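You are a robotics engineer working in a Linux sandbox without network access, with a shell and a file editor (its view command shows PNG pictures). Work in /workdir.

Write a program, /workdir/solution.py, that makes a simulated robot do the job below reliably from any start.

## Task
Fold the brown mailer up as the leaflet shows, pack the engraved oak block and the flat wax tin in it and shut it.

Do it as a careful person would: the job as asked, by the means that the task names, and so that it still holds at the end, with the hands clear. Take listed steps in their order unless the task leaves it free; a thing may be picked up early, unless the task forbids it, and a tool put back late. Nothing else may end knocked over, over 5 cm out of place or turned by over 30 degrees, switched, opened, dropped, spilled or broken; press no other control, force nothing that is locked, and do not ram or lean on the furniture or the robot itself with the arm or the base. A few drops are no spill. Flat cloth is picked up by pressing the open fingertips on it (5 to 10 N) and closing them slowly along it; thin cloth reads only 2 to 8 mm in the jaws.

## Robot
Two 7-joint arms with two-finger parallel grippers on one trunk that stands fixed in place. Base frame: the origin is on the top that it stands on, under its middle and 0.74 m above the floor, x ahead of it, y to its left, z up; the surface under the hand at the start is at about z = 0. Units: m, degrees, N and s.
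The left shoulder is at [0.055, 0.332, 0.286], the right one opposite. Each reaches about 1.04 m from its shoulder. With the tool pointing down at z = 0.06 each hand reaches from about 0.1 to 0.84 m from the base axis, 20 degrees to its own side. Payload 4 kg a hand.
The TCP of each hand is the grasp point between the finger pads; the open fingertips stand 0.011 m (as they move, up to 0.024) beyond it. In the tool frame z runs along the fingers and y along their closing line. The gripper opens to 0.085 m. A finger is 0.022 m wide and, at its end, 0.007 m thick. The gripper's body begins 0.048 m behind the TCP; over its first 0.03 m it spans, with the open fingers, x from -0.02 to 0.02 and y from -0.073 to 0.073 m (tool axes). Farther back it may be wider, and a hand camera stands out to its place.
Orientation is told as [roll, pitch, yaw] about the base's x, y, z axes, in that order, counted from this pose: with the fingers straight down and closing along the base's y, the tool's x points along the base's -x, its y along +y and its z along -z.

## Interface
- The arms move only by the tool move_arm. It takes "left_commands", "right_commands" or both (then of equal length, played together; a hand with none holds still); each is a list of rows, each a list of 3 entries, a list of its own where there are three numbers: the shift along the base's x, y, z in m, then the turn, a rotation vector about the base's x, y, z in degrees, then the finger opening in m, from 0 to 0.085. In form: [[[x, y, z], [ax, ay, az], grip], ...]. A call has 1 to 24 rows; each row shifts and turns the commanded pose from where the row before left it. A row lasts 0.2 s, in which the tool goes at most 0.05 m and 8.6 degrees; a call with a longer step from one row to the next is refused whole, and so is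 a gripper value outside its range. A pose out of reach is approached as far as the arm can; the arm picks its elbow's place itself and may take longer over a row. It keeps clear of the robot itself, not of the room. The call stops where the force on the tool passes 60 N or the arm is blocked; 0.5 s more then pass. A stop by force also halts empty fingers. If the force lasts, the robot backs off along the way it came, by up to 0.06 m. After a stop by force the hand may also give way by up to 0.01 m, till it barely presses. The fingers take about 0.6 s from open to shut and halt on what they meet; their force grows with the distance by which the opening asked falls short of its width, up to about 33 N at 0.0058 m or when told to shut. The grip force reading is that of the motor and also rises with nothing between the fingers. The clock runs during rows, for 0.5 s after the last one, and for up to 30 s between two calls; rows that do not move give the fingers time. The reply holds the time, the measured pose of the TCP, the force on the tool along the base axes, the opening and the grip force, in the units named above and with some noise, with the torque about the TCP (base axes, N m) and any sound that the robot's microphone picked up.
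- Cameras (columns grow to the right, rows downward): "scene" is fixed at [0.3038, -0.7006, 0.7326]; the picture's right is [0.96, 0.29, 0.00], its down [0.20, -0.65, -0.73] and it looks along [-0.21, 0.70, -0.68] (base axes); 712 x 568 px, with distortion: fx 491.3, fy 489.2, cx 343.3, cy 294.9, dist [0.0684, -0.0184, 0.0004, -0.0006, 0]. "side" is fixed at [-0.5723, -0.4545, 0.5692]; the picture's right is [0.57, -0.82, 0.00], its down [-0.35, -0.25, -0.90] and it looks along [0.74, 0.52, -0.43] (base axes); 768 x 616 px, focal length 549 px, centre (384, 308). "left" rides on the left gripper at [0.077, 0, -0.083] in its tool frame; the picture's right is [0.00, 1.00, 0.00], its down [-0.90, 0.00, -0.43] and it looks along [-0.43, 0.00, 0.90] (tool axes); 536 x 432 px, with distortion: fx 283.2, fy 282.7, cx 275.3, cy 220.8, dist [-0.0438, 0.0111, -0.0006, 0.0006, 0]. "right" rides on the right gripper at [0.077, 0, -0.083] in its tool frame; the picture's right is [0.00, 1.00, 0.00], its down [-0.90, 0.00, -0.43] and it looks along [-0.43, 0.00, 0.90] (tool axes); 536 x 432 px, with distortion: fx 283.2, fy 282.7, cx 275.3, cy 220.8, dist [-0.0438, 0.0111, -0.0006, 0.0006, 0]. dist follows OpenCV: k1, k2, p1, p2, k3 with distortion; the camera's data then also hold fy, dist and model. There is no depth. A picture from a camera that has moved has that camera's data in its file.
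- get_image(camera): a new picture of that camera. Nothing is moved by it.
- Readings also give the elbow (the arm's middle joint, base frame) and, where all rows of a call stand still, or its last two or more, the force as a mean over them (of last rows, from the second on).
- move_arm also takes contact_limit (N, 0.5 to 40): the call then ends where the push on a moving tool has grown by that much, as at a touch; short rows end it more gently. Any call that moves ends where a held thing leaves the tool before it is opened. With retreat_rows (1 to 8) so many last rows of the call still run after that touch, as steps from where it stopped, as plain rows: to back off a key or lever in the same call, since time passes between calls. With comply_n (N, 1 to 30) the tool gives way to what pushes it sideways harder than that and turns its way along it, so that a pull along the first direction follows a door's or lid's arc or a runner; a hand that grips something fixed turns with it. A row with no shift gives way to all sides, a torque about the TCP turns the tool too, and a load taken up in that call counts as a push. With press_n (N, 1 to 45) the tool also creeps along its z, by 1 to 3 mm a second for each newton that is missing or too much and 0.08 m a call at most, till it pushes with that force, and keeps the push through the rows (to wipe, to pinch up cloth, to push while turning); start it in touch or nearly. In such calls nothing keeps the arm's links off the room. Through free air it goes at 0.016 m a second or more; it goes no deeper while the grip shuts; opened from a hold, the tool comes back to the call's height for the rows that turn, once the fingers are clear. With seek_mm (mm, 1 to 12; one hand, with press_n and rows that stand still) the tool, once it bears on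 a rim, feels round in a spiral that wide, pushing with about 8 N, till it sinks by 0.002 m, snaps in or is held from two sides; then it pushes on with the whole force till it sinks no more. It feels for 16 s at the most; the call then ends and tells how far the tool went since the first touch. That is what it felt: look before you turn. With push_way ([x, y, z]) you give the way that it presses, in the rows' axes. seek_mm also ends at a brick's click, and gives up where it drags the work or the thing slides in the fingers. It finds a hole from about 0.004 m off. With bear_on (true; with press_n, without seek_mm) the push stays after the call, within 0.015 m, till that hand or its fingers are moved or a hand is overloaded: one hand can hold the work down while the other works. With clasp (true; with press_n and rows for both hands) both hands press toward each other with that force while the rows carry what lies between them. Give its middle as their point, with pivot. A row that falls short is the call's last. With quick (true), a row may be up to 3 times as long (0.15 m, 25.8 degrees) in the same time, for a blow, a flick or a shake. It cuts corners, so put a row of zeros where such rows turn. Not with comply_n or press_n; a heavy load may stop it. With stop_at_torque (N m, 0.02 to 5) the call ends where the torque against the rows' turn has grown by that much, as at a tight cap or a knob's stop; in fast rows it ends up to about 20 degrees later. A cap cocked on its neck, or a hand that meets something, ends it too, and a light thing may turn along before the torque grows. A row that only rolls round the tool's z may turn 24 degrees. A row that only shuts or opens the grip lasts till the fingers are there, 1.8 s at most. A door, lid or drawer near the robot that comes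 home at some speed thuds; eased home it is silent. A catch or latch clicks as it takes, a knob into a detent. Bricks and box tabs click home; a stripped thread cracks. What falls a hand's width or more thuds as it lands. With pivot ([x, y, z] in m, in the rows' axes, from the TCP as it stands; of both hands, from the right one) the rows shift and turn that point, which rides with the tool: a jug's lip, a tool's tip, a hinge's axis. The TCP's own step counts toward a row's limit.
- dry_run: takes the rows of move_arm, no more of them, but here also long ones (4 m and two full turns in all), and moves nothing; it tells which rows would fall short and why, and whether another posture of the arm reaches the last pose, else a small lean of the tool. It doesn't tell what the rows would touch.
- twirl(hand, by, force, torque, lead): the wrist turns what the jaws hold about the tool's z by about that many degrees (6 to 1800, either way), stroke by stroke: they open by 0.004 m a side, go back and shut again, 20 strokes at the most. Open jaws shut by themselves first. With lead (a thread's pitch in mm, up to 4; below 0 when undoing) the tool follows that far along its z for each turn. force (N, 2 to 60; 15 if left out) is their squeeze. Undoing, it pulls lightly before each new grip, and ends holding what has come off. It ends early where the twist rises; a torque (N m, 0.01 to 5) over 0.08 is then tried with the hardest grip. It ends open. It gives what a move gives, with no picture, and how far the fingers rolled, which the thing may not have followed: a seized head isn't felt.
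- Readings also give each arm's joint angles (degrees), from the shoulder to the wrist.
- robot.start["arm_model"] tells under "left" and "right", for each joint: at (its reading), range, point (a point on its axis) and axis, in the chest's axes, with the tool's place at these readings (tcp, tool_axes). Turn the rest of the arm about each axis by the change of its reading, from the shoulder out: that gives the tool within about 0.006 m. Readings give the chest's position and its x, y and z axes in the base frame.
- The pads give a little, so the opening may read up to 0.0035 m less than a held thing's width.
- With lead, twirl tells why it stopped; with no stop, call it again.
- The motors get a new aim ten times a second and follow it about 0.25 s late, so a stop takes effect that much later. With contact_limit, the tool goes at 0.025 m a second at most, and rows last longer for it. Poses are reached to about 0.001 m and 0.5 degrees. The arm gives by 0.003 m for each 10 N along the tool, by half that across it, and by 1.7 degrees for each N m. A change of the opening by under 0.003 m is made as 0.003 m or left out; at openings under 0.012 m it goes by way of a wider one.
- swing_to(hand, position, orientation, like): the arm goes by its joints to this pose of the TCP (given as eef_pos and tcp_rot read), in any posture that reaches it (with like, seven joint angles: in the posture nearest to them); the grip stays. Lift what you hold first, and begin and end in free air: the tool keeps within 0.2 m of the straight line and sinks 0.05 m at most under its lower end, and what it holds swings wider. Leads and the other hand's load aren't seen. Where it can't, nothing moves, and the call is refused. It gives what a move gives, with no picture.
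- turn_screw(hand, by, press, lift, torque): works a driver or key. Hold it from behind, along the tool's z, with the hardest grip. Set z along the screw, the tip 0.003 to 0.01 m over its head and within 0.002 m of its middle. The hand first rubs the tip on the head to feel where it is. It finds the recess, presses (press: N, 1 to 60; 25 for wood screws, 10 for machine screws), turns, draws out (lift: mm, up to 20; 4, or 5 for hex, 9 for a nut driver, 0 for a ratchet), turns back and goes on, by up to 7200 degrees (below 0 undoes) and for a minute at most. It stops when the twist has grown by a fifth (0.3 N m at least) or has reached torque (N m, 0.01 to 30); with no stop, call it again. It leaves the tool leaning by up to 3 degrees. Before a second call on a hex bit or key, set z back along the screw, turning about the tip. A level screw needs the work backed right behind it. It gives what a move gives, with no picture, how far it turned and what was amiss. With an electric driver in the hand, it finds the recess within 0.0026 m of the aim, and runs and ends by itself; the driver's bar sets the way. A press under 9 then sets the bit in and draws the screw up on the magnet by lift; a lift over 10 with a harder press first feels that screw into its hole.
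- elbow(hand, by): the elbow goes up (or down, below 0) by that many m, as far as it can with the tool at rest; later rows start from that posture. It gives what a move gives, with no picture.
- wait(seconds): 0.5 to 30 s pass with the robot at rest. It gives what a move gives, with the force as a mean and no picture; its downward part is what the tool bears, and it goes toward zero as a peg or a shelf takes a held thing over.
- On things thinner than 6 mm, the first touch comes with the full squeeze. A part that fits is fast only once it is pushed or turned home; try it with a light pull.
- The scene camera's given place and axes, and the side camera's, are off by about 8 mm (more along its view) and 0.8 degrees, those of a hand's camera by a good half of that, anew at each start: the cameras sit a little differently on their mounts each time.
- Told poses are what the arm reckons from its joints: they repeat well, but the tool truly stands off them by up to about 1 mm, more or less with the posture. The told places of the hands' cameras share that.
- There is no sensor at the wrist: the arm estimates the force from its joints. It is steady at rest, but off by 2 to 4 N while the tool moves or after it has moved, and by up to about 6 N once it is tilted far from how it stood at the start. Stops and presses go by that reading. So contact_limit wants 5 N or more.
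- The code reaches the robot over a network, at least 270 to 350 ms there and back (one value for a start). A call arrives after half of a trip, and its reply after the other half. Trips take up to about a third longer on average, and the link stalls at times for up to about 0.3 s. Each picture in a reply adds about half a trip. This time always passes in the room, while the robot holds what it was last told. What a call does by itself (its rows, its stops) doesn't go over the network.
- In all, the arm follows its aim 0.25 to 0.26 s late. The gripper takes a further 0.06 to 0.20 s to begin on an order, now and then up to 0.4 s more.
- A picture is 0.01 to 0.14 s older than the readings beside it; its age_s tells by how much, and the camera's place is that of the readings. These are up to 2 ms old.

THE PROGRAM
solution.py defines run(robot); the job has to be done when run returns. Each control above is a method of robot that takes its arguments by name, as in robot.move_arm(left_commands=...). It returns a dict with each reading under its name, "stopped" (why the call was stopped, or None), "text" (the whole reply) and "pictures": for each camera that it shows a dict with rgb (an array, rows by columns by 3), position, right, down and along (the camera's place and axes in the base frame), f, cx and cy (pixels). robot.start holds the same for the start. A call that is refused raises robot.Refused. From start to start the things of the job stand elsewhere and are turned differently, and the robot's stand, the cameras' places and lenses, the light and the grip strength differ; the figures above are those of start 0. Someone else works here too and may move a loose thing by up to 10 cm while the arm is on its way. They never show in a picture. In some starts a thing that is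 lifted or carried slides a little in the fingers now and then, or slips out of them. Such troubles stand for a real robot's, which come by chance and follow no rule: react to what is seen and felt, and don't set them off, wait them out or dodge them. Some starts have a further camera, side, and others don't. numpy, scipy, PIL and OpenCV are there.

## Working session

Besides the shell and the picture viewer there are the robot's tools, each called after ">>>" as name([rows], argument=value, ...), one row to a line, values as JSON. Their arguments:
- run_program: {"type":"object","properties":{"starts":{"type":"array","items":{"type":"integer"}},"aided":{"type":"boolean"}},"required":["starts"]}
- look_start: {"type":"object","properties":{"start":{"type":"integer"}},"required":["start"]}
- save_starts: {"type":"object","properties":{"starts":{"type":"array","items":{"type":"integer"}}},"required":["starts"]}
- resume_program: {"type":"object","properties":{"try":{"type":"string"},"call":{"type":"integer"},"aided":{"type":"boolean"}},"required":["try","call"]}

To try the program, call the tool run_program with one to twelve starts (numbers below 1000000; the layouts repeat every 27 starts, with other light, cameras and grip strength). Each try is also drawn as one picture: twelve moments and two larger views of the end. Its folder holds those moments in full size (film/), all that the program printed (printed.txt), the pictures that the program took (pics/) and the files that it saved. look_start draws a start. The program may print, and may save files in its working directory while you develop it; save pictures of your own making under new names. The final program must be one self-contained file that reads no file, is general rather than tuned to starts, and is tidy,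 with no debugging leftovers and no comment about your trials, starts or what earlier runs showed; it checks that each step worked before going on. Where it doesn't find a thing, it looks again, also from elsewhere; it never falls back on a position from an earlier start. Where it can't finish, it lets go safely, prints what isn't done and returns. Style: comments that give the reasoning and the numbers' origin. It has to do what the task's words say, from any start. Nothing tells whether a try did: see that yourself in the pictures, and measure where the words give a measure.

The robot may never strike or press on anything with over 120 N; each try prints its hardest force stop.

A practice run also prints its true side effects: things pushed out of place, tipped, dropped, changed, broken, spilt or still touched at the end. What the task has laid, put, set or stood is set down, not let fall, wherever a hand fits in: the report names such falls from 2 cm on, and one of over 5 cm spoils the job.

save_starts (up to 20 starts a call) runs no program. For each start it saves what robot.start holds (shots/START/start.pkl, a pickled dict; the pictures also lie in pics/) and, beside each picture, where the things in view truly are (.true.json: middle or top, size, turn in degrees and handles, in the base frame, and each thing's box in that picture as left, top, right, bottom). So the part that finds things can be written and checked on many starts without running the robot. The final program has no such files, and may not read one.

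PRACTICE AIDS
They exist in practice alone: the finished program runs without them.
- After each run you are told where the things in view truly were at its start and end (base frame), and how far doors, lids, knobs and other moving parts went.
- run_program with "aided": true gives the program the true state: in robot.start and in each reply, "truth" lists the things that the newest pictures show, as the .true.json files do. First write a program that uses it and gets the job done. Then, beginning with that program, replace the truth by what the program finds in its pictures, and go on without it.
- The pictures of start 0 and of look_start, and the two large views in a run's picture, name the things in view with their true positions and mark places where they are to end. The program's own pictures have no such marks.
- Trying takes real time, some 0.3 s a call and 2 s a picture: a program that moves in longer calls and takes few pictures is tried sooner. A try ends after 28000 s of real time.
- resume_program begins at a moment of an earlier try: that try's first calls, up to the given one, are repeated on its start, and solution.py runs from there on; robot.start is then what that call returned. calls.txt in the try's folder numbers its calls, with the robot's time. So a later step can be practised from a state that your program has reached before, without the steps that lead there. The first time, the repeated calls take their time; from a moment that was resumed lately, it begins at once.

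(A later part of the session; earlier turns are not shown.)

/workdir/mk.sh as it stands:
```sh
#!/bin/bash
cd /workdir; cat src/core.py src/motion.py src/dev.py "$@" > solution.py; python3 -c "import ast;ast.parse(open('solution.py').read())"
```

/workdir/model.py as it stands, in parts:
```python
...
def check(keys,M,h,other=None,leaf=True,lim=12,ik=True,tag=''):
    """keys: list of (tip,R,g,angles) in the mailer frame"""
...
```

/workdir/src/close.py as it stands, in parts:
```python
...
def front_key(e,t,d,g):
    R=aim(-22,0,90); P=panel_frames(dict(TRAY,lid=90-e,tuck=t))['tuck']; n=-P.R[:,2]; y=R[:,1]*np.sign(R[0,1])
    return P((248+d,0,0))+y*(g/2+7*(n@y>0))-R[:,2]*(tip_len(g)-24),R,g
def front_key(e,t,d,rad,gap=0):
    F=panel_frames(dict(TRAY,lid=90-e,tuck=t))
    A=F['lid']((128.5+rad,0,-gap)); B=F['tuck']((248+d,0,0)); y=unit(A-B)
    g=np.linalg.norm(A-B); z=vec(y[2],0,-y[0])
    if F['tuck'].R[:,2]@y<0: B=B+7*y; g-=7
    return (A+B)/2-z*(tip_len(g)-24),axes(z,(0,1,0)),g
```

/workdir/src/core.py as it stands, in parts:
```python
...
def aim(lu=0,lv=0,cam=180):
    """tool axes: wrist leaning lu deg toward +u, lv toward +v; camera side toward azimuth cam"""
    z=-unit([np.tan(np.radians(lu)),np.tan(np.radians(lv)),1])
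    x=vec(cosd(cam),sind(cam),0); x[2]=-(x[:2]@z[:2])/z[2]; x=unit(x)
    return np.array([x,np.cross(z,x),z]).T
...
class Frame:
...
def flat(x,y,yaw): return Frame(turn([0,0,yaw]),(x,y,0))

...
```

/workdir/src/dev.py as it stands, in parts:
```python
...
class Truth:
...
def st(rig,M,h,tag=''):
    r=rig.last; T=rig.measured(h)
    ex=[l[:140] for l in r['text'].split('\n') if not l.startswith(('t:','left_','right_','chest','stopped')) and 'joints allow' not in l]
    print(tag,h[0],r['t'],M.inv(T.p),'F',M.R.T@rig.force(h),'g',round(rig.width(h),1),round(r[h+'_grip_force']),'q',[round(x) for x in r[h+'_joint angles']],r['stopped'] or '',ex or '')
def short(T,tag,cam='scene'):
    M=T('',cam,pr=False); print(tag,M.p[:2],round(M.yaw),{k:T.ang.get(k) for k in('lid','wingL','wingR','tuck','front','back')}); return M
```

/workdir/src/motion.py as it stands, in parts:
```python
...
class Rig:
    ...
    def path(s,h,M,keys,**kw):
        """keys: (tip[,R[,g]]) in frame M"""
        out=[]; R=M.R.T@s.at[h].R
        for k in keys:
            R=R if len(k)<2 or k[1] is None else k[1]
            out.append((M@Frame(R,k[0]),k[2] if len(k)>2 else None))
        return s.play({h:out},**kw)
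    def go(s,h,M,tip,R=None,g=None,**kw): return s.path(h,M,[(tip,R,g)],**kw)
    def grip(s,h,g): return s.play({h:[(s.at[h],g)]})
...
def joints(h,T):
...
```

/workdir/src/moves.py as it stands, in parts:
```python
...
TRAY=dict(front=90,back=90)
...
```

```bash
cd /workdir; cat src/moves.py src/close.py e7.py
```

```text
def behind(ang,name,uv,R,gap=0):
    """fingertip centre that touches the outside of a panel at its flat position uv"""
    F=panel_frames(ang)[name]; n=-F.R[:,2]
    a,b=n@R[:,0],n@R[:,1]
    return F((*uv,0))+n*gap+R[:,0]*11*np.clip(a*4,-1,1)+R[:,1]*7*np.clip(b*4,-1,1)
MIRROR=np.diag([1,-1,1.])
def sided(s,tip,R):
    """a pose written for the left side, on side s"""
    return Frame(R,tip) if s>0 else Frame(MIRROR@R@MIRROR,MIRROR@vec(*tip))
def wall_key(a,t,i,lu,lv,cam,g,b=38,u=-10):
    """left-side hand pose whose inner finger rides on the inner wall"""
    F=panel_frames(dict(outerL=a,topL=t,innerL=i))['innerL']; R=aim(lu,lv,cam); d=a+t+i
    up=unit(np.cross(R[:,2],[1,0,0])); up*=-np.sign(up[1])
    thick=abs(up@R[:,0])*11+abs(up@R[:,1])*7
    if d<90-lv: at,side,s=66.5,thick+4*abs(up@R[:,1]),66.5-b-7
    elif d<180-lv: at,side,s=b+7,thick,0
    else: at,side,s=b,0,0
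    return F((u,177+at,0))-up*(side+g/2)-R[:,2]*(tip_len(g)-24-s),R
def pinch_front(r,h,M,s,v=-45,z=6):
    """hand h grips the front wall on the side away from s"""
    P=lambda u,z:sided(s,(u,v,z),aim(0,0,-90))
    r.transit(h,M,P(-68,95).p,P(0,0).R,55,high=130)
    r.path(h,M,[(P(-66,40).p,),(P(-61.4,z).p,)]); r.grip(h,0)
    return M.inverse()@r.at[h]
def hand(r,h,M,s,keys,**kw):
    return r.play({h:[(M@sided(s,k[:3],aim(*k[3:6])),k[6] if len(k)>6 else None) for k in keys]},**kw)
def stand(s,x,y): return flat(x,-s*y,0)
def carry(r,h,G,N): r.play({h:[(N@G,0)]},step=15,swing=4); return N
def let_go(r,h,M,s):
    r.grip(h,40); p=M.inv(r.at[h].p); r.go(h,M,(p[0]-4,p[1],100))
def ears(r,T,s,G):
    h='left' if s>0 else 'right'; o=OTHER[h]; n='L' if s>0 else 'R'
    M=carry(r,o,G,stand(s,205,54))
    P=sided(s,(-88,144,90),aim(0,0,30)); r.transit(h,M,P.p,P.R,0); st(r,M,h); T('',h)
    K=[(-86,144,32,0,0,30),(-76,144,32,0,0,30),(-54,145,32,0,0,30),(-30,131,32,0,0,30),(-17,113,32,0,6,30),(-15,93,32,0,9,30),(-26,71,32,0,12,30)]
    hand(r,h,M,s,K,step=15); st(r,M,h); r.robot.wait(seconds=4); T('140',h)
    hand(r,h,M,s,K[-2:3:-1]+[(-15,135,32,0,0,30),(-10,140,100,0,0,30)],step=20); T('free',h)
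    K=[(195,50,(60,210,100,14,20,70)),(190,50,(130,200,60,3,36,100)),(190,50,(130,185,18,0,40,100)),(190,50,(130,122,16,0,40,100)),
       (205,54,(98,134,18,0,40,98)),(222,60,(77,142,20,3,39,92)),(232,66,(52,143,24,7,34,78)),(232,66,(32,132,28,8,28,62)),(232,66,(20,113,31,5,22,60)),
       (232,66,(19,93,32,2,16,60)),(232,66,(29,69,32,0,12,60))]
    def both(K,**kw):
        r.play({h:[(stand(s,x,y)@sided(s,k[:3],aim(*k[3:])),0) for x,y,k in K],o:[(stand(s,x,y)@G,0) for x,y,k in K]},**kw); return stand(s,*K[-1][:2])
    M=both(K[:4],step=25); st(r,M,h); T('hook','scene')
    M=both(K[4:9],step=15); st(r,M,h); T('90','scene')
    M=both(K[9:],step=15); st(r,M,h); r.robot.wait(seconds=4); T('140','scene')
    hand(r,h,M,s,[K[-2][2],K[-3][2],(10,140,40,10,15,60),(0,150,130,10,10,60)],step=20); T('free',h)
    return M

def settle(r,h,T=None):
    """go to pose T by the joints, with the elbow on top"""
    T=T or r.at[h]; tcp=T.p-T.R[:,2]*TIP; W=T.p-T.R[:,2]*334-BASE[h]; d=np.linalg.norm(W)
    out=np.degrees(np.arctan2(W[1],W[0]))
    j4=180-np.degrees(np.arccos((421**2+314**2-d*d)/(2*421*314)))
    j2=np.degrees(np.arccos(W[2]/d)-np.arccos((421**2+d*d-314**2)/(2*421*d)))
    j7=wrap(np.degrees(np.arctan2(T.R[1,0],T.R[0,0]))-out)
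    like=[-SIDE[h]*out,j2,0,j4,0,180-j2-j4,-SIDE[h]*j7]
    r.last=r.robot.swing_to(hand=h,position=list(tcp/1000),orientation=list(Rotation.from_matrix(T.R@DOWN).as_euler('xyz',degrees=True)),like=[float(x) for x in like])
    r.at[h]=T; print('like',np.round(like),r.last[h+'_joint angles'])
WALL=((4,10,9,20,32,80,0,28),(15,13,12,20,31,65,0,28),(30,15,14,19,29,45,0,28),(45,17,16,16,27,25,0,30),(60,19,18,13,25,8,0,35),(75,21,20,10,25,0,0,40),(90,23,22,6,25,0,20,44),(91,34,32,6,25,0,50,45),(91,46,44,6,25,0,66,45),(91,60,58,4,22,0,57,45),(91,70,68,2,17,0,45,45),(91,80,78,0,10,0,29,45),(91,87,85,0,3,0,17,45))
def side_wall(r,T,s,G):
    h='left' if s>0 else 'right'; o=OTHER[h]; M=carry(r,o,G,stand(s,232,66)); H=r.at[o]
    P=sided(s,(-8,280,12),aim(20,32,80)); r.transit(h,M,P.p,P.R,0,high=130); st(r,M,h)
    r.play({o:[(Frame(H.R,H.p+vec(6,0,38)),0)]},step=10)
    hand(r,h,M,s,[(-8,270,9,20,32,80),(-8,243,9,20,32,80)],step=10); st(r,M,h); T('under',h)
    K=[sided(s,*wall_key(*k,u=0)) for k in WALL]
    r.play({o:[(H,0)],h:[(M@K[1],0)]},step=10); st(r,M,h); T('down',h)
    def part(i,j): r.play({h:[(M@K[k],WALL[k][6]) for k in range(i,j)]},step=14); st(r,M,h); T(str(WALL[j-1][:3]),h)
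    for i,j in((2,7),(7,11)): part(i,j)
    hand(r,h,M,s,[(0,86,10,0,4,0,42)],step=10)
    for g in(30,24,18,0): hand(r,h,M,s,[(0,106-max(g,10)/2,9,0,0,0,g)])
    st(r,M,h); T('pinched',h)
    r.grip(h,40); r.go(h,M,(0,s*101,90)); T('free',h)
    return M
def seat(r,T,h,M,s):
    r.grip(h,0); hand(r,h,M,s,[(0,98,76,0,0,0)]); hand(r,h,M,s,[(0,98,66,0,0,0)],step=3); st(r,M,h); r.robot.wait(seconds=2); T('seat',h)
    hand(r,h,M,s,[(0,98,100,0,0,0)]); T('seated',h)
TRAY=dict(front=90,back=90)
def raise_lid(r,T,s,G):
    h='left' if s>0 else 'right'; M=carry(r,OTHER[h],G,flat(232,0,0))
    key=lambda e:(61.4+180*cosd(e)+11,50,68.5+180*sind(e)-22,0,0,0)
    P=sided(s,(205,50,260),aim(0,0,0)); r.transit(h,M,P.p,P.R,0,high=260)
    hand(r,h,M,s,[(205,50,180,0,0,0)]+[key(e) for e in(49,60,70,80,90,97,104)],step=15); st(r,M,h); r.robot.wait(seconds=2); T('pushed','scene')
    hand(r,h,M,s,[key(90),(120,50,240,0,0,0),(120,110,270,0,0,20)],step=20); T('free','scene')
    return M
def pack(r,T,h,M,xy,cam,width,goal,cam1):
    R=aim(0,0,cam)
    r.transit(h,WORLD,(*xy,60),R,width+22,high=200); r.go(h,WORLD,(*xy,2),step=20); r.grip(h,0); st(r,WORLD,h)
    r.transit(h,M,(*goal,100),aim(0,0,cam1),high=150); r.go(h,M,(*goal,6),step=20); st(r,M,h)
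    r.grip(h,width+7); r.go(h,M,(*goal,130),step=25); T('packed',h)
def wing_grip(lid,a,w=36,rad=84,lean=10):
    F=panel_frames(dict(TRAY,lid=lid,wingL=a))['wingL']
    return F((128.5+rad,92+w,1.5)),F.R@axes((-cosd(lean),-sind(lean),0),(0,-1,0))
def both(r,M,keys,**kw):
    return r.play({h:[(M@sided(s,k[0],k[1]),k[2]) for k in keys] for h,s in SIDE.items()},**kw)
def crease_wings(r,T,M,lid):
    p,R=wing_grip(lid,0)
    r.play({h:r.transit_keys(h,M@sided(s,p+(0,70,60),R),60,high=210) for h,s in SIDE.items()})
    both(r,M,[(p+(0,10,50),R,60),(p,R,60)],step=20); both(r,M,[(p,R,0)]); st(r,M,'left'); st(r,M,'right'); T('pinched','scene')
    both(r,M,[(*wing_grip(lid*(1-a/105),a),0) for a in range(15,106,15)]); r.robot.wait(seconds=3); st(r,M,'left'); st(r,M,'right'); T('rolled','scene')
    both(r,M,[(*wing_grip(0,a),0) for a in(90,75,62)]); p,R=wing_grip(0,62)
    both(r,M,[(p,R,30)]); both(r,M,[(p-50*R[:,2],R,30)]); T('free','scene')
def corner_key(e,a,lu,lv,rad,g=48):
    R=aim(lu,lv,45)
    F=panel_frames(dict(TRAY,lid=90-e,wingL=a)); L,W=F['lid'],F['wingL']
    rows=[];rhs=[]
    for P,at in((L,(200,0,0)),(W,(200,92,0))):
        n=-P.R[:,2]; y=R[:,1]*np.sign(n@R[:,1])
        rows.append(n); rhs.append(n@P(at)-n@y*g/2+11*abs(n@R[:,0])-(tip_len(g)-24)*(n@R[:,2]))
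    rows.append(L.R[:,0]); rhs.append(L.R[:,0]@(L((128.5+rad,0,0))-y*g/2))
    return np.linalg.solve(rows,rhs),R,g
def tuck_key(e,t,d,R):
    F=panel_frames(dict(TRAY,lid=90-e,tuck=t))['tuck']; n=-F.R[:,2]
    return F((248+d,0,0))+R[:,0]*11*np.clip(4*n@R[:,0],-1,1)
def tuck_grip(lid,t,v=30):
    F=panel_frames(dict(TRAY,lid=lid,tuck=t))['tuck']
    return F((248+28,v,1.5)),F.R@axes((-1,0,0),(0,-1,0))
def raise2(r,T,M,e0,rad):
    R=aim(0,0,180); key=lambda e:(61.4+rad*cosd(e)+12,30,68.5+rad*sind(e)-20)
    p=vec(*key(e0))+(14,0,0); r.swing('left',M@Frame(R,(p[0],30,275))); r.grip('left',0)
    r.path('left',M,[(p,)]+[(key(e),) for e in np.linspace(e0,104,7)],step=15); r.robot.wait(seconds=3); short(T,'pushed')
    r.path('left',M,[(key(86),),(vec(*key(86))+(10,0,60),)],step=30); short(T,'raised')
def front_key(e,t,d,g):
    R=aim(-22,0,90); P=panel_frames(dict(TRAY,lid=90-e,tuck=t))['tuck']; n=-P.R[:,2]; y=R[:,1]*np.sign(R[0,1])
    return P((248+d,0,0))+y*(g/2+7*(n@y>0))-R[:,2]*(tip_len(g)-24),R,g
def front_key(e,t,d,rad,gap=0):
    F=panel_frames(dict(TRAY,lid=90-e,tuck=t))
    A=F['lid']((128.5+rad,0,-gap)); B=F['tuck']((248+d,0,0)); y=unit(A-B)
    g=np.linalg.norm(A-B); z=vec(y[2],0,-y[0])
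    if F['tuck'].R[:,2]@y<0: B=B+7*y; g-=7
    return (A+B)/2-z*(tip_len(g)-24),axes(z,(0,1,0)),g
def run(robot):
  try:
    r=Rig(robot); T=Truth(r); M=flat(221.8,19.8,0)
    both(r,M,[corner_key(25,97,17,22,91)],step=8); robot.wait(seconds=3); short(T,'down')
    both(r,M,[corner_key(25,84,17,22,91)],step=8)
    both(r,M,[corner_key(e,84,15,22,91) for e in(32,39,46,53,60)],step=3); short(T,'eased')
    p,R,g=corner_key(60,84,15,22,91); both(r,M,[(p+(15,60,15),R,g),(p+(15,80,50),R,g)],step=20); M=short(T,'released'); e=90-T.ang['lid']; t=T.ang['tuck']
    R=aim(12,0,0); r.swing('left',M@Frame(R,(100,0,130))); r.grip('left',80)
    r.path('left',M,[((85,0,45),),((74.5,0,40),)],step=15); st(r,M,'left')
    p,R,g=front_key(57,t,48,92,4)
    r.swing('right',Frame(aim(0,0,60),(170,-140,220))); r.grip('right',g); r.swing('right',M@Frame(R,p+(0,0,45))); st(r,M,'right'); short(T,'ready'); robot.wait(seconds=.5)
    for K in([(57,t,48,92,4),(47,t,48,92,4)],[(45,70,48,92,4),(44,80,48,92,4)],[(43,92,48,90,4),(42,103,47,84,3),(41,113,46,80,0)],[(32,113,40,78)],[(26,108,34,78),(20,104,28,80)]):
        r.path('right',M,[front_key(*k) for k in K],step=10); st(r,M,'right'); short(T,str(K[-1]))
    p,R,g=front_key(20,104,28,80); r.go('right',M,p+(-8,0,0),g=g+16); r.go('right',M,p+(-8,0,30),step=5); short(T,'free'); robot.wait(seconds=.5)
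    r.go('right',M,(-30,0,150),aim(-10,0,90),0); r.go('right',M,(-30,0,69),step=12); st(r,M,'right'); robot.wait(seconds=4); short(T,'pressed')
    r.go('right',M,(-30,0,150)); short(T,'free'); r.go('left',M,(95,0,150)); robot.wait(seconds=10); short(T,'later')
  except Exception as e: print('ERR',repr(e)[-700:])
```

>>> resume_program(try="044_start0", call=310, aided=true)

```text
start 0: the program ran to its end; ended at 633 s after 14 calls; force stops 0; side effects: none; picture: runs/045_start0/film.png
truly, at the start (base frame, m): brown mailer middle [0.201, 0.155, 0.002], turned -99.0 degrees; engraved oak block middle [0.17, 0.595, 0.01], turned 96.0 degrees; brown mailer inside top [0.205, 0.154, 0.003], turned -99.0 degrees; flat wax tin middle [0.037, -0.109, 0.01], turned -10.0 degrees; brown mailer right lid wing middle [0.37, 0.01, 0.002], turned to 0.0 degrees (shut 90.0, open 0.0); brown mailer lid middle [0.388, 0.126, 0.002], turned to -0.0 degrees (shut 90.0, open 0.0); brown mailer right back ear middle [0.274, 0.014, 0.002], turned to 0.0 degrees (shut 90.0, open 0.0); brown mailer back wall middle [0.296, 0.14, 0.002], turned to -0.0 degrees (shut 90.0, open 0.0); brown mailer tuck flap middle [0.476, 0.112, 0.002], turned to -0.0 degrees (shut 90.0, open 0.0); brown mailer left lid wing middle [0.406, 0.241, 0.002], turned to 0.0 degrees (shut 90.0, open 0.0); brown mailer right outer wall middle [0.18, 0.019, 0.002], turned to 0.0 degrees (shut 90.0, open 0.0); brown mailer right wall top middle [0.175, -0.017, 0.002], turned to 0.0 degrees (shut 90.0, open 0.0); brown mailer left back ear middle [0.314, 0.266, 0.002], turned to 0.0 degrees (shut 90.0, open 0.0); brown mailer right inner wall middle [0.169, -0.053, 0.002], turned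 to 0.0 degrees (shut 90.0, open 0.0); mailer leaflet middle [0.431, -0.262, 0.133], turned -95.0 degrees; brown mailer left outer wall middle [0.223, 0.29, 0.002], turned to 0.0 degrees (shut 90.0, open 0.0)
truly, at the end (base frame, m): brown mailer middle [0.212, 0.02, 0.002], turned -90.0 degrees; engraved oak block middle [0.213, -0.005, 0.013], turned -180.0 degrees; brown mailer inside top [0.216, 0.02, 0.003], turned -90.0 degrees; flat wax tin middle [0.037, -0.109, 0.01], turned -10.0 degrees; brown mailer back wall middle [0.273, 0.02, 0.035], turned to 91.1 degrees (shut 90.0, open 0.0); brown mailer lid middle [0.23, 0.02, 0.111], turned to 43.6 degrees (shut 90.0, open 0.0); brown mailer left lid wing middle [0.212, 0.113, 0.094], turned to 88.1 degrees (shut 90.0, open 0.0); brown mailer right lid wing middle [0.212, -0.073, 0.094], turned to 88.1 degrees (shut 90.0, open 0.0); brown mailer left inner wall middle [0.213, 0.116, 0.036], turned to 97.4 degrees (shut 90.0, open 0.0); brown mailer left wall top middle [0.213, 0.12, 0.069], turned to 81.9 degrees (shut 90.0, open 0.0); brown mailer right inner wall middle [0.212, -0.076, 0.037], turned to 97.5 degrees (shut 90.0, open 0.0); brown mailer right wall top middle [0.212, -0.08, 0.069], turned to 81.8 degrees (shut 90.0, open 0.0); brown mailer left outer wall middle [0.213, 0.123, 0.035], turned to 89.6 degrees (shut 90.0, open 0.0); brown mailer right outer wall middle [0.212, -0.084, 0.035], turned to 89.6 degrees (shut 90.0, open 0.0); brown mailer front wall middle [0.151, 0.02, 0.035], turned to 90.0 degrees (shut 90.0, open 0.0); brown mailer right front ear middle [0.178, -0.08, 0.034], turned to 89.6 degrees (shut 90.0, open 0.0)
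truly, parts that move: brown mailer right lid wing turns from 90 (shut) to 0 (open) degrees: 0 at the start, 0 to 95.3 on the way, 88.1 at the end; brown mailer lid turns from 90 (shut) to 0 (open) degrees: -0 at the start, -2.7 to 59.5 on the way, 43.6 at the end; brown mailer right back ear turns from 90 (shut) to 0 (open) degrees: 0 at the start, 0 to 0 on the way, 0 at the end; brown mailer back wall turns from 90 (shut) to 0 (open) degrees: -0 at the start, -0 to 91.1 on the way, 91.1 at the end; brown mailer tuck flap turns from 90 (shut) to 0 (open) degrees: -0 at the start, -0 to 53.2 on the way, 53.2 at the end; brown mailer left lid wing turns from 90 (shut) to 0 (open) degrees: 0 at the start, 0 to 100.9 on the way, 88.1 at the end; brown mailer right outer wall turns from 90 (shut) to 0 (open) degrees: 0 at the start, 0 to 89.6 on the way, 89.6 at the end; brown mailer right wall top turns from 90 (shut) to 0 (open) degrees: 0 at the start, 0 to 81.8 on the way, 81.8 at the end
down [215.7  20. ] 0 {'lid': 59.2, 'wingL': 93.6, 'wingR': 89.2, 'tuck': 53.2, 'front': None, 'back': 91.1}
eased [212.4  20. ] 0 {'lid': 43.6, 'wingL': 88.1, 'wingR': 88.1, 'tuck': 53.2, 'front': None, 'back': 91.1}
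released [212.3  20. ] 0 {'lid': 43.6, 'wingL': 88.1, 'wingR': 88.1, 'tuck': 53.2, 'front': None, 'back': 91.1}
 l 627.6 [74.4  0.5 39.6] F [ 0.4 -1.7 -0.1] g 80.7 0 q [44, 36, -2, 109, -11, 43, -38]  
ERR Refused('it found no way there; nothing moved')
```

```bash
cd /workdir; tail -16 runs/045_start0/calls.txt; ls runs/045_start0 runs/045_start0/film; cat model.py
```

```text
308 601.5 s move_arm
309 601.9 s get_image
310 605.8 s move_arm
311 606.8 s move_arm
312 610.7 s wait
313 611.1 s get_image
314 612.3 s move_arm
315 616.9 s move_arm
316 617.3 s get_image
317 619.8 s move_arm
318 620.2 s get_image
319 623.8 s swing_to
320 625.3 s move_arm
321 627.6 s move_arm
322 630.7 s swing_to
323 632.2 s move_arm
runs/045_start0:
calls.txt
film
film.png
pics
printed.txt
solution.py

runs/045_start0/film:
00_576s.png
01_576s.png
02_607s.png
03_607s.png
04_611s.png
05_611s.png
06_617s.png
07_617s.png
08_620s.png
09_620s.png
10_633s.png
11_633s.png
import sys; sys.path.insert(0,'/workdir/src')
from core import *
import pickle, functools
np.set_printoptions(suppress=True,precision=1,linewidth=160)
def prims(g):
    h=g/2; zt=tip_len(g); a=38.9-45.8*g/85; D=(30.6+31.7*cosd(a),-83.5+31.7*sind(a))
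    boxes={'pad':((-11,h,zt-38),(11,h+7,zt)),'fol':((-11,h+2,zt-44),(11,h+12,zt-9)),
           'base':((-30,0,-104),(30,42,-68)),'cam':((30,0,-116),(100,25,-83)),'sbox':((-57,0,-126),(-30,20,-86)),'mod':((30,0,-165),(83,45,-141))}
    caps={'kn':((h+6,zt-45),(h+24,zt-51),6,14),'coup':((h+24,zt-51),D,7,11),'drv':((30.6,-83.5),D,8,11),'spr':((13.2,-77.5),(h+6,zt-44),6,19.5)}
    cyl={'body':(38,-138,-104),'wrist':(46,-355,-138)}
    return boxes,caps,cyl
def _ext(*d):
    d=np.stack(d,-1); return np.linalg.norm(np.maximum(d,0),axis=-1)+np.minimum(d.max(-1),0)
def sdf_parts(q,g):
    x,y,z=q[:,0],np.abs(q[:,1]),q[:,2]; B,C,Y=prims(g); out={}
    for n,(lo,hi) in B.items():
        out[n]=_ext(np.maximum(lo[0]-x,x-hi[0]),np.maximum(lo[1]-y,y-hi[1]) if lo[1]>0 else y-hi[1],np.maximum(lo[2]-z,z-hi[2]))
    for n,(a,b,r,w) in C.items():
        a=np.array(a);d=np.array(b)-a; t=np.clip(((y-a[0])*d[0]+(z-a[1])*d[1])/(d@d),0,1)
        out[n]=_ext(np.hypot(y-a[0]-t*d[0],z-a[1]-t*d[1])-r,np.abs(x)-w)
    for n,(r,z0,z1) in Y.items(): out[n]=_ext(np.hypot(x,y)-r,np.maximum(z0-z,z-z1))
    return out
@functools.lru_cache(None)
def hand_pts(g):
    G=np.stack(np.meshgrid(np.arange(-60,102,5.),np.arange(-75,76,5.),np.arange(-360,30,5.),indexing='ij'),-1).reshape(-1,3)
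    f=lambda q:np.min(list(sdf_parts(q,g).values()),0)
    d=f(G); k=np.abs(d)<2.6; G=G[k]; d=d[k]
    n=np.stack([f(G+e*.01)-d for e in np.eye(3)],-1)/.01
    G=G-n*d[:,None]
    return G[(G[:,2]>-110)|(np.arange(len(G))%3==0)]
@functools.lru_cache(None)
def panel_pts(n,step=4):
    poly=np.array(PANELS[n][3],np.float32); out=[]
    for a,b in zip(poly,np.roll(poly,-1,0)):
        k=max(1,int(np.linalg.norm(b-a)/2)); out+=list(a+(b-a)*np.arange(k)[:,None]/k)
    lo,hi=poly.min(0),poly.max(0)
    for u in np.arange(lo[0],hi[0],step):
        for v in np.arange(lo[1],hi[1],step):
            if cv2.pointPolygonTest(poly,(float(u),float(v)),False)>0: out.append((u,v))
    out=np.array(out,float); return np.c_[out,np.full(len(out),1.5)]
def tcp_frame(tip,R,g): return Frame(R,np.asarray(tip,float)-R[:,2]*24)
def vs_panels(T,g,ang,M=Frame()):
    res=[]
    for n,F in panel_frames(ang).items():
        d=sdf_parts(T.inv(M(F(panel_pts(n)))),g)
        res+=[(v.min()-1.5,k,n) for k,v in d.items()]
    return sorted(res)
def env_d(P,leaf=True):
    x,y,z=P.T; out={}
    out['mastbase']=_ext(np.hypot(x,y)-52,z-48)
    out['plate']=_ext(np.abs(x+20)-90,np.abs(y)-28,np.abs(z-102)-14)
    out['pole']=np.hypot(x+np.maximum(z-110,0)*.176,y)-21
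    out['armbase']=_ext(np.hypot(x-60,np.abs(y)-330)-48,z-335)
    if leaf:
        out['leaflet']=_ext((310+np.maximum(y+270,0)*.1+.5*z-x)*.894,y-0,z-268)
        out['wall']=530-x
    return out
def vs_env(T,g,leaf=True):
    P=T(hand_pts(round(g))); d=env_d(P,leaf); r=[(v.min(),'hand',k) for k,v in d.items()]
    r.append((P[hand_pts(round(g))[:,2]<-18,2].min(),'hand','table'))
    return sorted(r)
def vs_hand(T1,g1,T2,g2):
    d=sdf_parts(T1.inv(T2(hand_pts(round(g2)))),g1); return sorted((v.min(),k,'other') for k,v in d.items())
S0=pickle.load(open('/workdir/shots/0/start.pkl','rb'))
class Arm:
    def __init__(s,h,start=S0):
        m=start['arm_model'][h]; s.q0=np.array(m['at']); s.rng=np.array(m['range']); c=np.array(start['chest position'])
        s.pt=(np.array(m['point'])+c)*1000; s.ax=np.array([unit(a) for a in m['axis']]); s.T0=Frame(Rotation.from_matrix(np.array(m['tool_axes']).T).as_matrix(),(np.array(m['tcp'])+c)*1000)
        s.q=np.array(start[h+'_joint angles'],float); s.h=h
    def fk(s,q):
        F=Frame(); pts=[];axs=[]
        for i in range(7):
            pts.append(F(s.pt[i])); axs.append(F.R@s.ax[i])
            R=turn(s.ax[i]*(q[i]-s.q0[i])); F=F@Frame(R,s.pt[i]-R@s.pt[i])
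        return F@s.T0,np.array(pts),np.array(axs)
    def ik(s,T,q=None,it=12,k=.15):
        q=(s.q if q is None else q).copy()
        for i in range(it):
            F,p,a=s.fk(q); e=np.r_[T.p-F.p,np.radians(turn_of(T.R@F.R.T))*200]
            J=np.r_[np.cross(a,F.p-p).T,a.T*200]; free=np.ones(7)
            for _ in range(3):
                Jf=J*free; Ji=Jf.T@np.linalg.inv(Jf@Jf.T+25*np.eye(6))
                w=np.zeros(7); w[2]=-k*np.radians(q[2])*(i<it-3)
                dq=np.degrees(Ji@e+(np.eye(7)-Ji@Jf)@(w*free))
                dq*=min(1,15/max(abs(dq).max(),1e-9))
                bad=(q+dq<s.rng[:,0])|(q+dq>s.rng[:,1])
                if not bad.any(): break
                free[bad]=0
            q=np.clip(q+dq,s.rng[:,0],s.rng[:,1])
        F,p,a=s.fk(q)
        return q,np.linalg.norm(T.p-F.p),np.linalg.norm(turn_of(T.R@F.R.T))
    def seed(s,T):
        """analytic-ish elbow-up seed"""
        W=T.p-310*T.R[:,2]; az=np.degrees(np.arctan2(W[1]-s.pt[0,1],W[0]-s.pt[0,0])); sg=s.ax[0,2]
        best=None
        for j5 in(0,60,-60):
            for j6 in(40,-30):
                q=vec(az*sg,25,0,125,j5,j6,0)
                F=s.fk(q)[0]; a=s.fk(q)[2][6]
                q[6]=np.clip(np.degrees(np.arctan2(np.cross(F.R[:,0],T.R[:,0])@a,F.R[:,0]@T.R[:,0])),-170,170)
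                q,e,r=s.ik(T,q,30); c=e*10+r*30+abs(q[2])+abs(q[4])*.3
                if best is None or c<best[0]: best=(c,q)
        s.q=best[1]; return s.q
SH={'left':vec(60,330,286),'right':vec(60,-330,286)}
def check(keys,M,h,other=None,leaf=True,lim=12,ik=True,tag=''):
    """keys: list of (tip,R,g,angles) in the mailer frame"""
    arm=Arm(h); print('==',tag,h)
    for i,(tip,R,g,ang) in enumerate(keys):
        T=M@tcp_frame(tip,R,g); r=vs_panels(T,g,ang,M)+vs_env(T,g,leaf)
        if other: r+=vs_hand(T,g,M@tcp_frame(*other[:3]),other[2])[:1]
        seen=set();txt=[]
        for d,a,b in sorted(r):
            k=(a in('pad','fol'),b)
            if d<(lim if b!='other' else 40) and k not in seen: seen.add(k); txt.append(f'{a}/{b} {d:.0f}')
        W=T.p-310*T.R[:,2]; s=''
        if ik:
            if i==0: arm.seed(T)
            else:
                for t in np.arange(1,5)/4: arm.q,e,re=arm.ik(Frame(turn(turn_of(T.R@Tp.R.T)*t)@Tp.R,Tp.p+(T.p-Tp.p)*t),it=6)
            arm.q,e,re=arm.ik(T,it=5); s=' '.join(f'{x:.0f}' for x in arm.q)+(f' ERR {e:.0f} {re:.0f}' if e>1 or re>1 else '')
        Tp=T
        print(np.round(tip).astype(int),f'W{np.linalg.norm(W-SH[h]):.0f}',s,'|',', '.join(txt))
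def draw(M,ang,hands,out='v/a.png',views=((-150,25),(-90,0),(180,0),(180,89)),k=1.0,c=None):
    ims=[]; c=M.p+vec(0,0,120) if c is None else c
    for az,el in views:
        a=-vec(cosd(az)*cosd(el),sind(az)*cosd(el),sind(el)); r=unit(np.cross(a,[0,0,1])); d=np.cross(a,r)
        im=np.full((520,620,3),255,np.uint8); pr=lambda P:np.c_[(P-c)@r*k+310,(P-c)@d*k+260].astype(np.int32)
        for n,F in panel_frames(ang).items():
            P=np.array(PANELS[n][3],float); cv2.polylines(im,[pr(M(F(np.c_[P,np.full(len(P),1.5)])))],True,(30,90,160),1,cv2.LINE_AA)
        for (tip,R,g,*_),col in zip(hands,((200,60,0),(0,140,0),(0,0,200),(120,0,120))):
            for x,y in pr((M@tcp_frame(tip,R,g))(hand_pts(round(g)))): cv2.circle(im,(int(x),int(y)),0,col)
        ims.append(im)
    cv2.imwrite(out,np.vstack([np.hstack(ims[:2]),np.hstack(ims[2:])]) if len(ims)==4 else np.hstack(ims))
if __name__=='__main__':
    for s in (1,5,9):
        st=pickle.load(open(f'shots/{s}/start.pkl','rb'))
        for h in SH:
            T=Arm(h).fk(st[h+'_joint angles'])[0]; print(T.p,np.array(st[h+'_eef_pos'])*1000,T.R[:,0])
    draw(flat(220,0,0),dict(front=90,back=90,fearL=90,bearL=45,outerR=45),[((-61,-60,3),aim(0,0,-90),3),((0,120,60),aim(0,0,180),85)])
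def touch(ang,name,uv,R,g=0,z=None):
    """tip at which the hand just touches the outside of the panel near uv"""
    F=panel_frames(ang)[name]; n=-F.R[:,2]; p=F((*uv,0))+n*30; P=F(panel_pts(name,2))
    if z is not None: p[2]=z
    for i in range(12):
        d=np.min(list(sdf_parts(tcp_frame(p,R,g).inv(P),g).values()))-1.5; p=p-n*d*.9
    return p
MI=np.diag([1,-1,1.])
def mir(k):
    tip,R,g,A=k; A={(n[:-1]+{'L':'R','R':'L'}[n[-1]] if n[-1] in 'LR' else n):a for n,a in A.items()}
    return (MI@np.asarray(tip,float),MI@R@MI,g,A)
```

View /workdir/runs/045_start0/film.png

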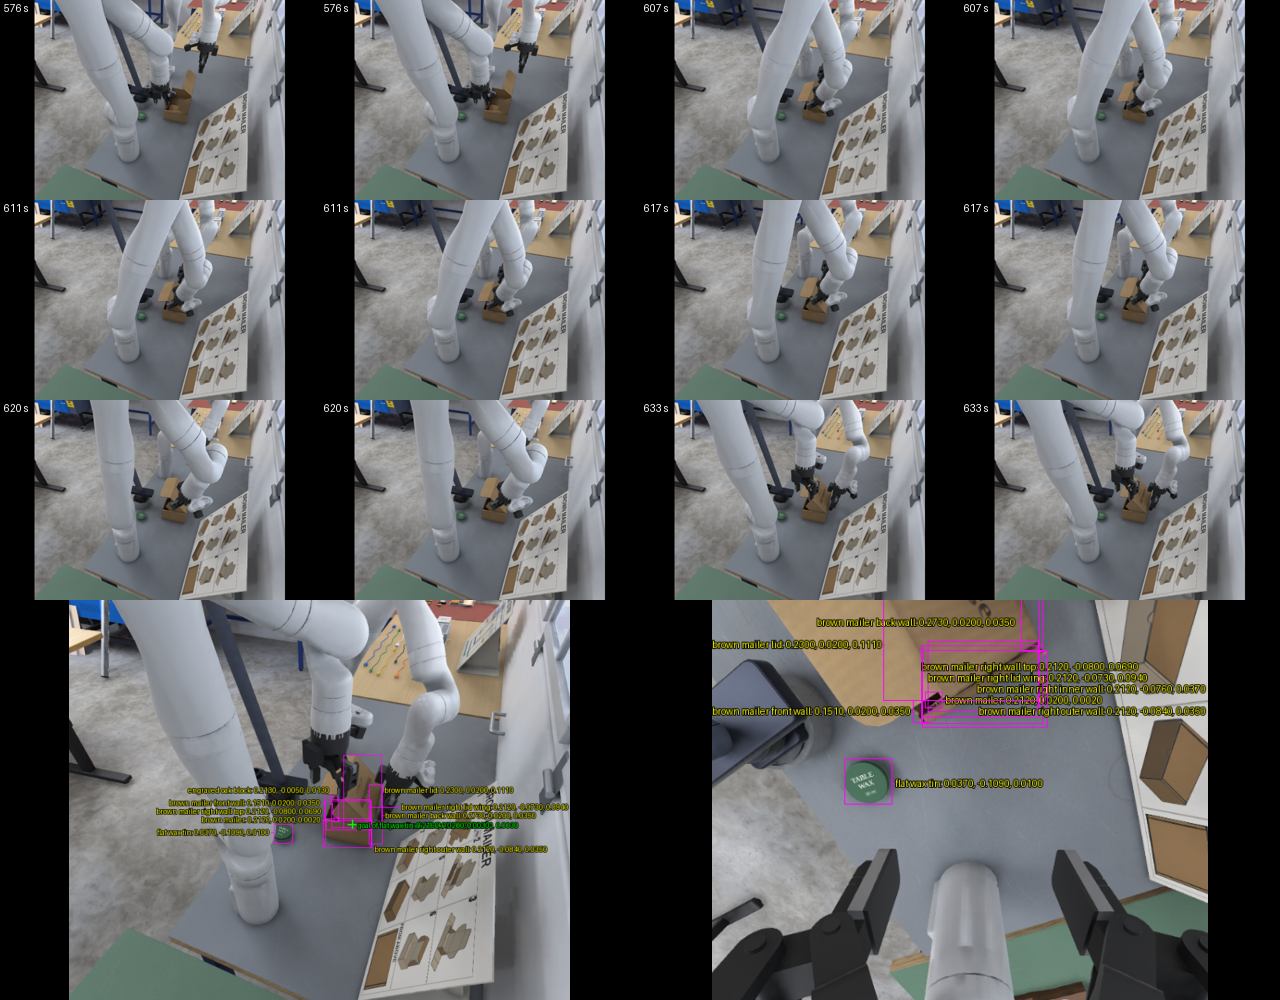

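```bash
cd /workdir; cat > t8.py <<'E'
from model import *
exec(open('src/motion.py').read()); exec(open('src/moves.py').read()); exec(open('src/close.py').read())
M=flat(212.3,20,0); t=53
box=dict(TRAY,outerL=90,outerR=90,topL=82,topR=82,innerL=98,innerR=98,wingL=88,wingR=88,fearL=90,fearR=90,bearL=90,bearR=90)
K=[(57,t,48,92,4),(47,t,48,92,4),(45,70,48,92,4),(44,80,48,92,4),(43,92,48,90,4),(42,103,47,84,3),(41,113,46,80,0),(32,113,40,78),(26,108,34,78),(20,104,28,80)]
keys=[]
for k in K:
    p,R,g=front_key(*k); keys.append((p,R,g,dict(box,lid=90-k[0],tuck=k[1])))
    print(k,p,R[:,2],round(g),joints('right',M@Frame(R,p)))
p,R,g=front_key(*K[0]); print(joints('right',M@Frame(R,p+(0,0,45))), (M@Frame(R,p+(0,0,45)))((0,0,-334)))
check(keys,M,'right',other=((74.5,0,40),aim(12,0,0),80))
E
python3 t8.py
```

```text
(57, 53, 48, 92, 4) [-20.8   0.  153.1] [-0.3  0.  -0.9] 72 [ 54.7  26.    0.  103.  -18.3  64.2  45.2]
(47, 53, 48, 92, 4) [-34.2   0.  137.6] [-0.2  0.  -1. ] 72 [ 63.1  22.2   0.  109.7 -11.5  53.4  34.2]
(45, 70, 48, 92, 4) [-33.1   0.  128.5] [ 0.  0. -1.] 68 [ 73.7  19.6   0.  115.    3.9  44.6  13.6]
(44, 80, 48, 92, 4) [-31.4   0.  124.1] [ 0.2  0.  -1. ] 64 [ 80.4  19.6   0.  117.5  15.7  42.2  -2. ]
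(43, 92, 48, 90, 4) [-27.9   0.  119. ] [ 0.3  0.  -0.9] 61 [ 86.8  21.1   0.  119.6  28.   41.8 -18.2]
(42, 103, 47, 84, 3) [-23.1   0.  113.7] [ 0.3  0.  -0.9] 57 [ 88.   22.2   0.  120.3  32.   41.3 -22.9]
(41, 113, 46, 80, 0) [-20.    0.  109.8] [ 0.4  0.  -0.9] 50 [ 88.6  23.    0.  120.8  34.4  41.  -25.8]
(32, 113, 40, 78) [-24.7   0.   99.2] [ 0.4  0.  -0.9] 48 [ 90.5  24.8   0.  121.7  37.3  40.1 -30.8]
(26, 108, 34, 78) [-29.1   0.   93.1] [ 0.4  0.  -0.9] 47 [ 89.1  24.9   0.  121.7  34.6  38.3 -27.4]
(20, 104, 28, 80) [-33.4   0.   87.2] [ 0.3  0.  -0.9] 45 [ 89.5  25.6   0.  122.   34.8  37.5 -28.4]
[ 54.7  22.4   0.   99.  -17.4  71.4  42.7] [307.4  20.  511.4]
==  right
[-21   0 153] W465 54 26 -0 103 -18 64 45 | wrist/other -17, pad/tuck 0, pad/lid 4
[-34   0 138] W432 63 22 1 110 -12 53 35 | pad/tuck 0, pad/lid 4, coup/other 4
[-33   0 128] W405 76 20 3 115 3 45 15 | pad/tuck -0, pad/lid 4, coup/other 19
[-31   0 124] W392 83 20 3 118 14 42 -0 | pad/tuck -0, pad/lid 4, coup/other 27
[-28   0 119] W381 89 21 4 120 26 41 -16 | pad/tuck 0, pad/lid 4, coup/other 34
[-23   0 114] W377 89 22 2 120 31 41 -22 | pad/tuck 0, pad/lid 3, coup/other 32
[-20   0 110] W375 89 23 1 121 34 41 -25 | pad/lid -0, pad/tuck 1, coup/other 32
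[-25   0  99] W370 91 25 1 122 37 40 -30 | pad/tuck -0, pad/lid 1, coup/other 37
[-29   0  93] W370 89 25 -0 122 35 38 -27 | pad/tuck 1, pad/lid 1, coup/other 39
[-33   0  87] W368 89 26 -0 122 35 37 -28 | pad/tuck -0, pad/lid 0, pad/front 9
```

```bash
cd /workdir; cat > e7.py <<'E'
def run(robot):
  try:
    r=Rig(robot); T=Truth(r); M=flat(212.3,20,0); t=53
    r.go('left',M,(75,20,40),aim(15,0,0))
    p,R,g=front_key(45,70,48,92,4)
    r.grip('right',g); r.swing('right',M@Frame(R,p+(0,0,50))); st(r,M,'right'); short(T,'ready'); robot.wait(seconds=.5)
    for K in([(45,70,48,92,4)],[(44,80,48,92,4)],[(43,92,48,90,4)],[(42,103,47,84,3),(41,113,46,80,0)],[(32,113,40,78)],[(26,108,34,78),(20,104,28,80)]):
        r.path('right',M,[front_key(*k) for k in K],step=10); st(r,M,'right'); short(T,str(K[-1]))
    p,R,g=front_key(20,104,28,80); r.go('right',M,p+(-8,0,0),g=g+16); r.go('right',M,p+(-8,0,30),step=5); short(T,'free'); robot.wait(seconds=.5)
    r.go('right',M,(-30,0,150),aim(-10,0,90),0); r.go('right',M,(-30,0,69),step=12); st(r,M,'right'); robot.wait(seconds=4); short(T,'pressed')
    r.go('right',M,(-30,0,150)); short(T,'free'); r.go('left',M,(95,20,150)); robot.wait(seconds=10); short(T,'later')
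  except Exception as e: print('ERR',repr(e)[-700:])
E
./mk.sh src/moves.py src/close.py e7.py
```

```text
(no output)
```

>>> resume_program(try="045_start0", call=323, aided=true)

```text
start 0: the program ran to its end; ended at 683 s after 30 calls; force stops 0; side effects: none; picture: runs/046_start0/film.png
truly, at the start (base frame, m): brown mailer middle [0.201, 0.155, 0.002], turned -99.0 degrees; engraved oak block middle [0.17, 0.595, 0.01], turned 96.0 degrees; brown mailer inside top [0.205, 0.154, 0.003], turned -99.0 degrees; flat wax tin middle [0.037, -0.109, 0.01], turned -10.0 degrees; brown mailer right lid wing middle [0.37, 0.01, 0.002], turned to 0.0 degrees (shut 90.0, open 0.0); brown mailer lid middle [0.388, 0.126, 0.002], turned to -0.0 degrees (shut 90.0, open 0.0); brown mailer right back ear middle [0.274, 0.014, 0.002], turned to 0.0 degrees (shut 90.0, open 0.0); brown mailer back wall middle [0.296, 0.14, 0.002], turned to -0.0 degrees (shut 90.0, open 0.0); brown mailer tuck flap middle [0.476, 0.112, 0.002], turned to -0.0 degrees (shut 90.0, open 0.0); brown mailer left lid wing middle [0.406, 0.241, 0.002], turned to 0.0 degrees (shut 90.0, open 0.0); brown mailer right outer wall middle [0.18, 0.019, 0.002], turned to 0.0 degrees (shut 90.0, open 0.0); brown mailer right wall top middle [0.175, -0.017, 0.002], turned to 0.0 degrees (shut 90.0, open 0.0); brown mailer left back ear middle [0.314, 0.266, 0.002], turned to 0.0 degrees (shut 90.0, open 0.0); brown mailer right inner wall middle [0.169, -0.053, 0.002], turned to 0.0 degrees (shut 90.0, open 0.0); mailer leaflet middle [0.431, -0.262, 0.133], turned -95.0 degrees; brown mailer left outer wall middle [0.223, 0.29, 0.002], turned to 0.0 degrees (shut 90.0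, open 0.0)
truly, at the end (base frame, m): brown mailer middle [0.217, 0.021, 0.002], turned -90.0 degrees; engraved oak block middle [0.217, -0.004, 0.013], turned -179.0 degrees; flat wax tin middle [0.037, -0.109, 0.01], turned -10.0 degrees; brown mailer tuck flap middle [0.141, 0.021, 0.105], turned to 49.2 degrees (shut 90.0, open 0.0); brown mailer lid middle [0.223, 0.021, 0.093], turned to 64.4 degrees (shut 90.0, open 0.0); brown mailer front wall middle [0.156, 0.021, 0.035], turned to 91.0 degrees (shut 90.0, open 0.0); brown mailer right lid wing middle [0.212, -0.072, 0.071], turned to 88.6 degrees (shut 90.0, open 0.0); brown mailer back wall middle [0.278, 0.021, 0.035], turned to 91.1 degrees (shut 90.0, open 0.0); brown mailer left lid wing middle [0.212, 0.114, 0.071], turned to 88.6 degrees (shut 90.0, open 0.0); brown mailer right wall top middle [0.217, -0.079, 0.069], turned to 81.9 degrees (shut 90.0, open 0.0); brown mailer left wall top middle [0.217, 0.121, 0.069], turned to 82.0 degrees (shut 90.0, open 0.0); brown mailer left inner wall middle [0.217, 0.117, 0.036], turned to 97.3 degrees (shut 90.0, open 0.0); brown mailer left back ear middle [0.251, 0.121, 0.033], turned to 89.6 degrees (shut 90.0, open 0.0); brown mailer right outer wall middle [0.217, -0.082, 0.035], turned to 89.6 degrees (shut 90.0, open 0.0); brown mailer left outer wall middle [0.217, 0.125, 0.035], turned to 89.6 degrees (shut 90.0, open 0.0); mailer leaflet middle [0.433, -0.261, 0.133], turned -95.0 degrees
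truly, parts that move: brown mailer right lid wing turns from 90 (shut) to 0 (open) degrees: 0 at the start, 0 to 89.5 on the way, 88.6 at the end; brown mailer lid turns from 90 (shut) to 0 (open) degrees: -0 at the start, -0 to 87 on the way, 64.4 at the end; brown mailer right back ear turns from 90 (shut) to 0 (open) degrees: 0 at the start, 0 to 89.6 on the way, 89.6 at the end; brown mailer back wall turns from 90 (shut) to 0 (open) degrees: -0 at the start, -0 to 91.1 on the way, 91.1 at the end; brown mailer tuck flap turns from 90 (shut) to 0 (open) degrees: -0 at the start, -0 to 105.3 on the way, 49.2 at the end; brown mailer left lid wing turns from 90 (shut) to 0 (open) degrees: 0 at the start, 0 to 95.2 on the way, 88.6 at the end; brown mailer right outer wall turns from 90 (shut) to 0 (open) degrees: 0 at the start, 0 to 89.7 on the way, 89.6 at the end; brown mailer right wall top turns from 90 (shut) to 0 (open) degrees: 0 at the start, 0 to 81.9 on the way, 81.9 at the end
 r 637.0 [-33.3  -0.1 178.4] F [-0.8  0.4 -2.1] g 68.0 0 q [74, 15, 0, 110, 4, 54, 14]  
ready [212.5  19.9] 0 {'lid': 43.6, 'wingL': 88.1, 'wingR': 88.1, 'tuck': 53.2, 'front': 90.0, 'back': 91.1}
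 r 640.9 [-33.1  -0.1 128.8] F [-0.2 -0.4  1.1] g 68.0 0 q [73, 20, 0, 115, 4, 45, 14]  
(45, 70, 48, 92, 4) [212.5  19.9] 0 {'lid': 44.6, 'wingL': 88.1, 'wingR': 88.1, 'tuck': 68.6, 'front': 90.0, 'back': 91.1}
 r 643.1 [-31.6   0.2 124.9] F [0.8 0.  0.7] g 65.1 0 q [87, 19, 9, 118, 11, 42, 3]  
(44, 80, 48, 92, 4) [213.5  19.9] 0 {'lid': 45.8, 'wingL': 88.1, 'wingR': 88.1, 'tuck': 77.0, 'front': 90.0, 'back': 91.1}
 r 645.2 [-28.   -0.3 119.3] F [-0.5 -0.7  2.1] g 61.2 1 q [99, 21, 17, 120, 19, 39, -8]  
(43, 92, 48, 90, 4) [218.2  19.9] 0 {'lid': 47.9, 'wingL': 88.2, 'wingR': 88.2, 'tuck': 84.9, 'front': 90.0, 'back': 91.1}
 r 647.1 [-20.6   0.9 110.7] F [-2.5 -0.1  4.1] g 48.8 2 q [103, 23, 19, 121, 23, 37, -14]  
(41, 113, 46, 80, 0) [218.5  20.2] 0 {'lid': 50.1, 'wingL': 88.2, 'wingR': 88.2, 'tuck': 105.3, 'front': 90.0, 'back': 91.1}
 r 649.8 [-25.5   0.7 100.4] F [-1.7 -0.9  4.8] g 48.4 3 q [106, 25, 20, 122, 25, 36, -18]  
(32, 113, 40, 78) [218.5  19.9] 0 {'lid': 57.5, 'wingL': 88.4, 'wingR': 88.4, 'tuck': 103.2, 'front': 90.0, 'back': 91.1}
 r 652.1 [-28.9   0.8  97.3] F [ 9.4 -3.  24.5] g 49.3 18 q [104, 25, 19, 122, 24, 35, -17]  
(20, 104, 28, 80) [218.2  19.9] 0 {'lid': 60.0, 'wingL': 88.5, 'wingR': 88.5, 'tuck': 99.4, 'front': 89.0, 'back': 91.1}
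free [217.5  20.2] 0 {'lid': 54.8, 'wingL': 88.3, 'wingR': 88.3, 'tuck': 66.9, 'front': 89.2, 'back': 91.1}
 r 661.9 [-30.8   0.5  73.6] F [-3.3 -0.3 12.6] g 0.0 27 q [88, 26, 11, 121, 10, 31, 4]  
pressed [218.2  21. ] 0 {'lid': 87.0, 'wingL': 89.0, 'wingR': 89.0, 'tuck': 44.2, 'front': 91.2, 'back': 91.1}
free [217.8  20.9] 0 {'lid': 64.4, 'wingL': 88.6, 'wingR': 88.6, 'tuck': 49.2, 'front': 91.1, 'back': 91.1}
later [217.2  21. ] 0 {'lid': 64.4, 'wingL': 88.6, 'wingR': 88.6, 'tuck': 49.2, 'front': 91.0, 'back': 91.1}
```

```bash
cd /workdir; cat > e7.py <<'E'
def run(robot):
  try:
    r=Rig(robot); T=Truth(r); M=flat(212.3,20,0); t=53
    r.go('left',M,(69,20,40),aim(15,0,0))
    p,R,g=front_key(45,70,48,92,4)
    r.grip('right',g); r.swing('right',M@Frame(R,p+(0,0,50))); st(r,M,'right'); short(T,'ready'); robot.wait(seconds=.5)
    for K in([(45,70,48,92,4),(44,80,48,92,4),(43,92,48,90,4)],[(42,105,47,84,3),(41,118,46,80,0)],[(32,118,40,78)],[(26,114,34,78),(20,108,26,80)],[(15,104,17,84)]):
        r.path('right',M,[front_key(*k) for k in K],step=10); st(r,M,'right'); short(T,str(K[-1]))
    p,R,g=front_key(15,104,17,84); r.go('right',M,p-8*R[:,1]*np.sign(R[0,1]),g=g+16); r.go('right',M,p+(-12,0,30),step=5); short(T,'free'); robot.wait(seconds=.5)
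    r.go('right',M,(-30,0,150),aim(-10,0,90),0); r.go('right',M,(-30,0,69),step=12); st(r,M,'right'); robot.wait(seconds=4); short(T,'pressed')
    r.go('right',M,(-30,0,150)); short(T,'free'); r.go('left',M,(95,20,150)); robot.wait(seconds=10); short(T,'later')
  except Exception as e: print('ERR',repr(e)[-700:])
E
./mk.sh src/moves.py src/close.py e7.py
```

```text
(no output)
```

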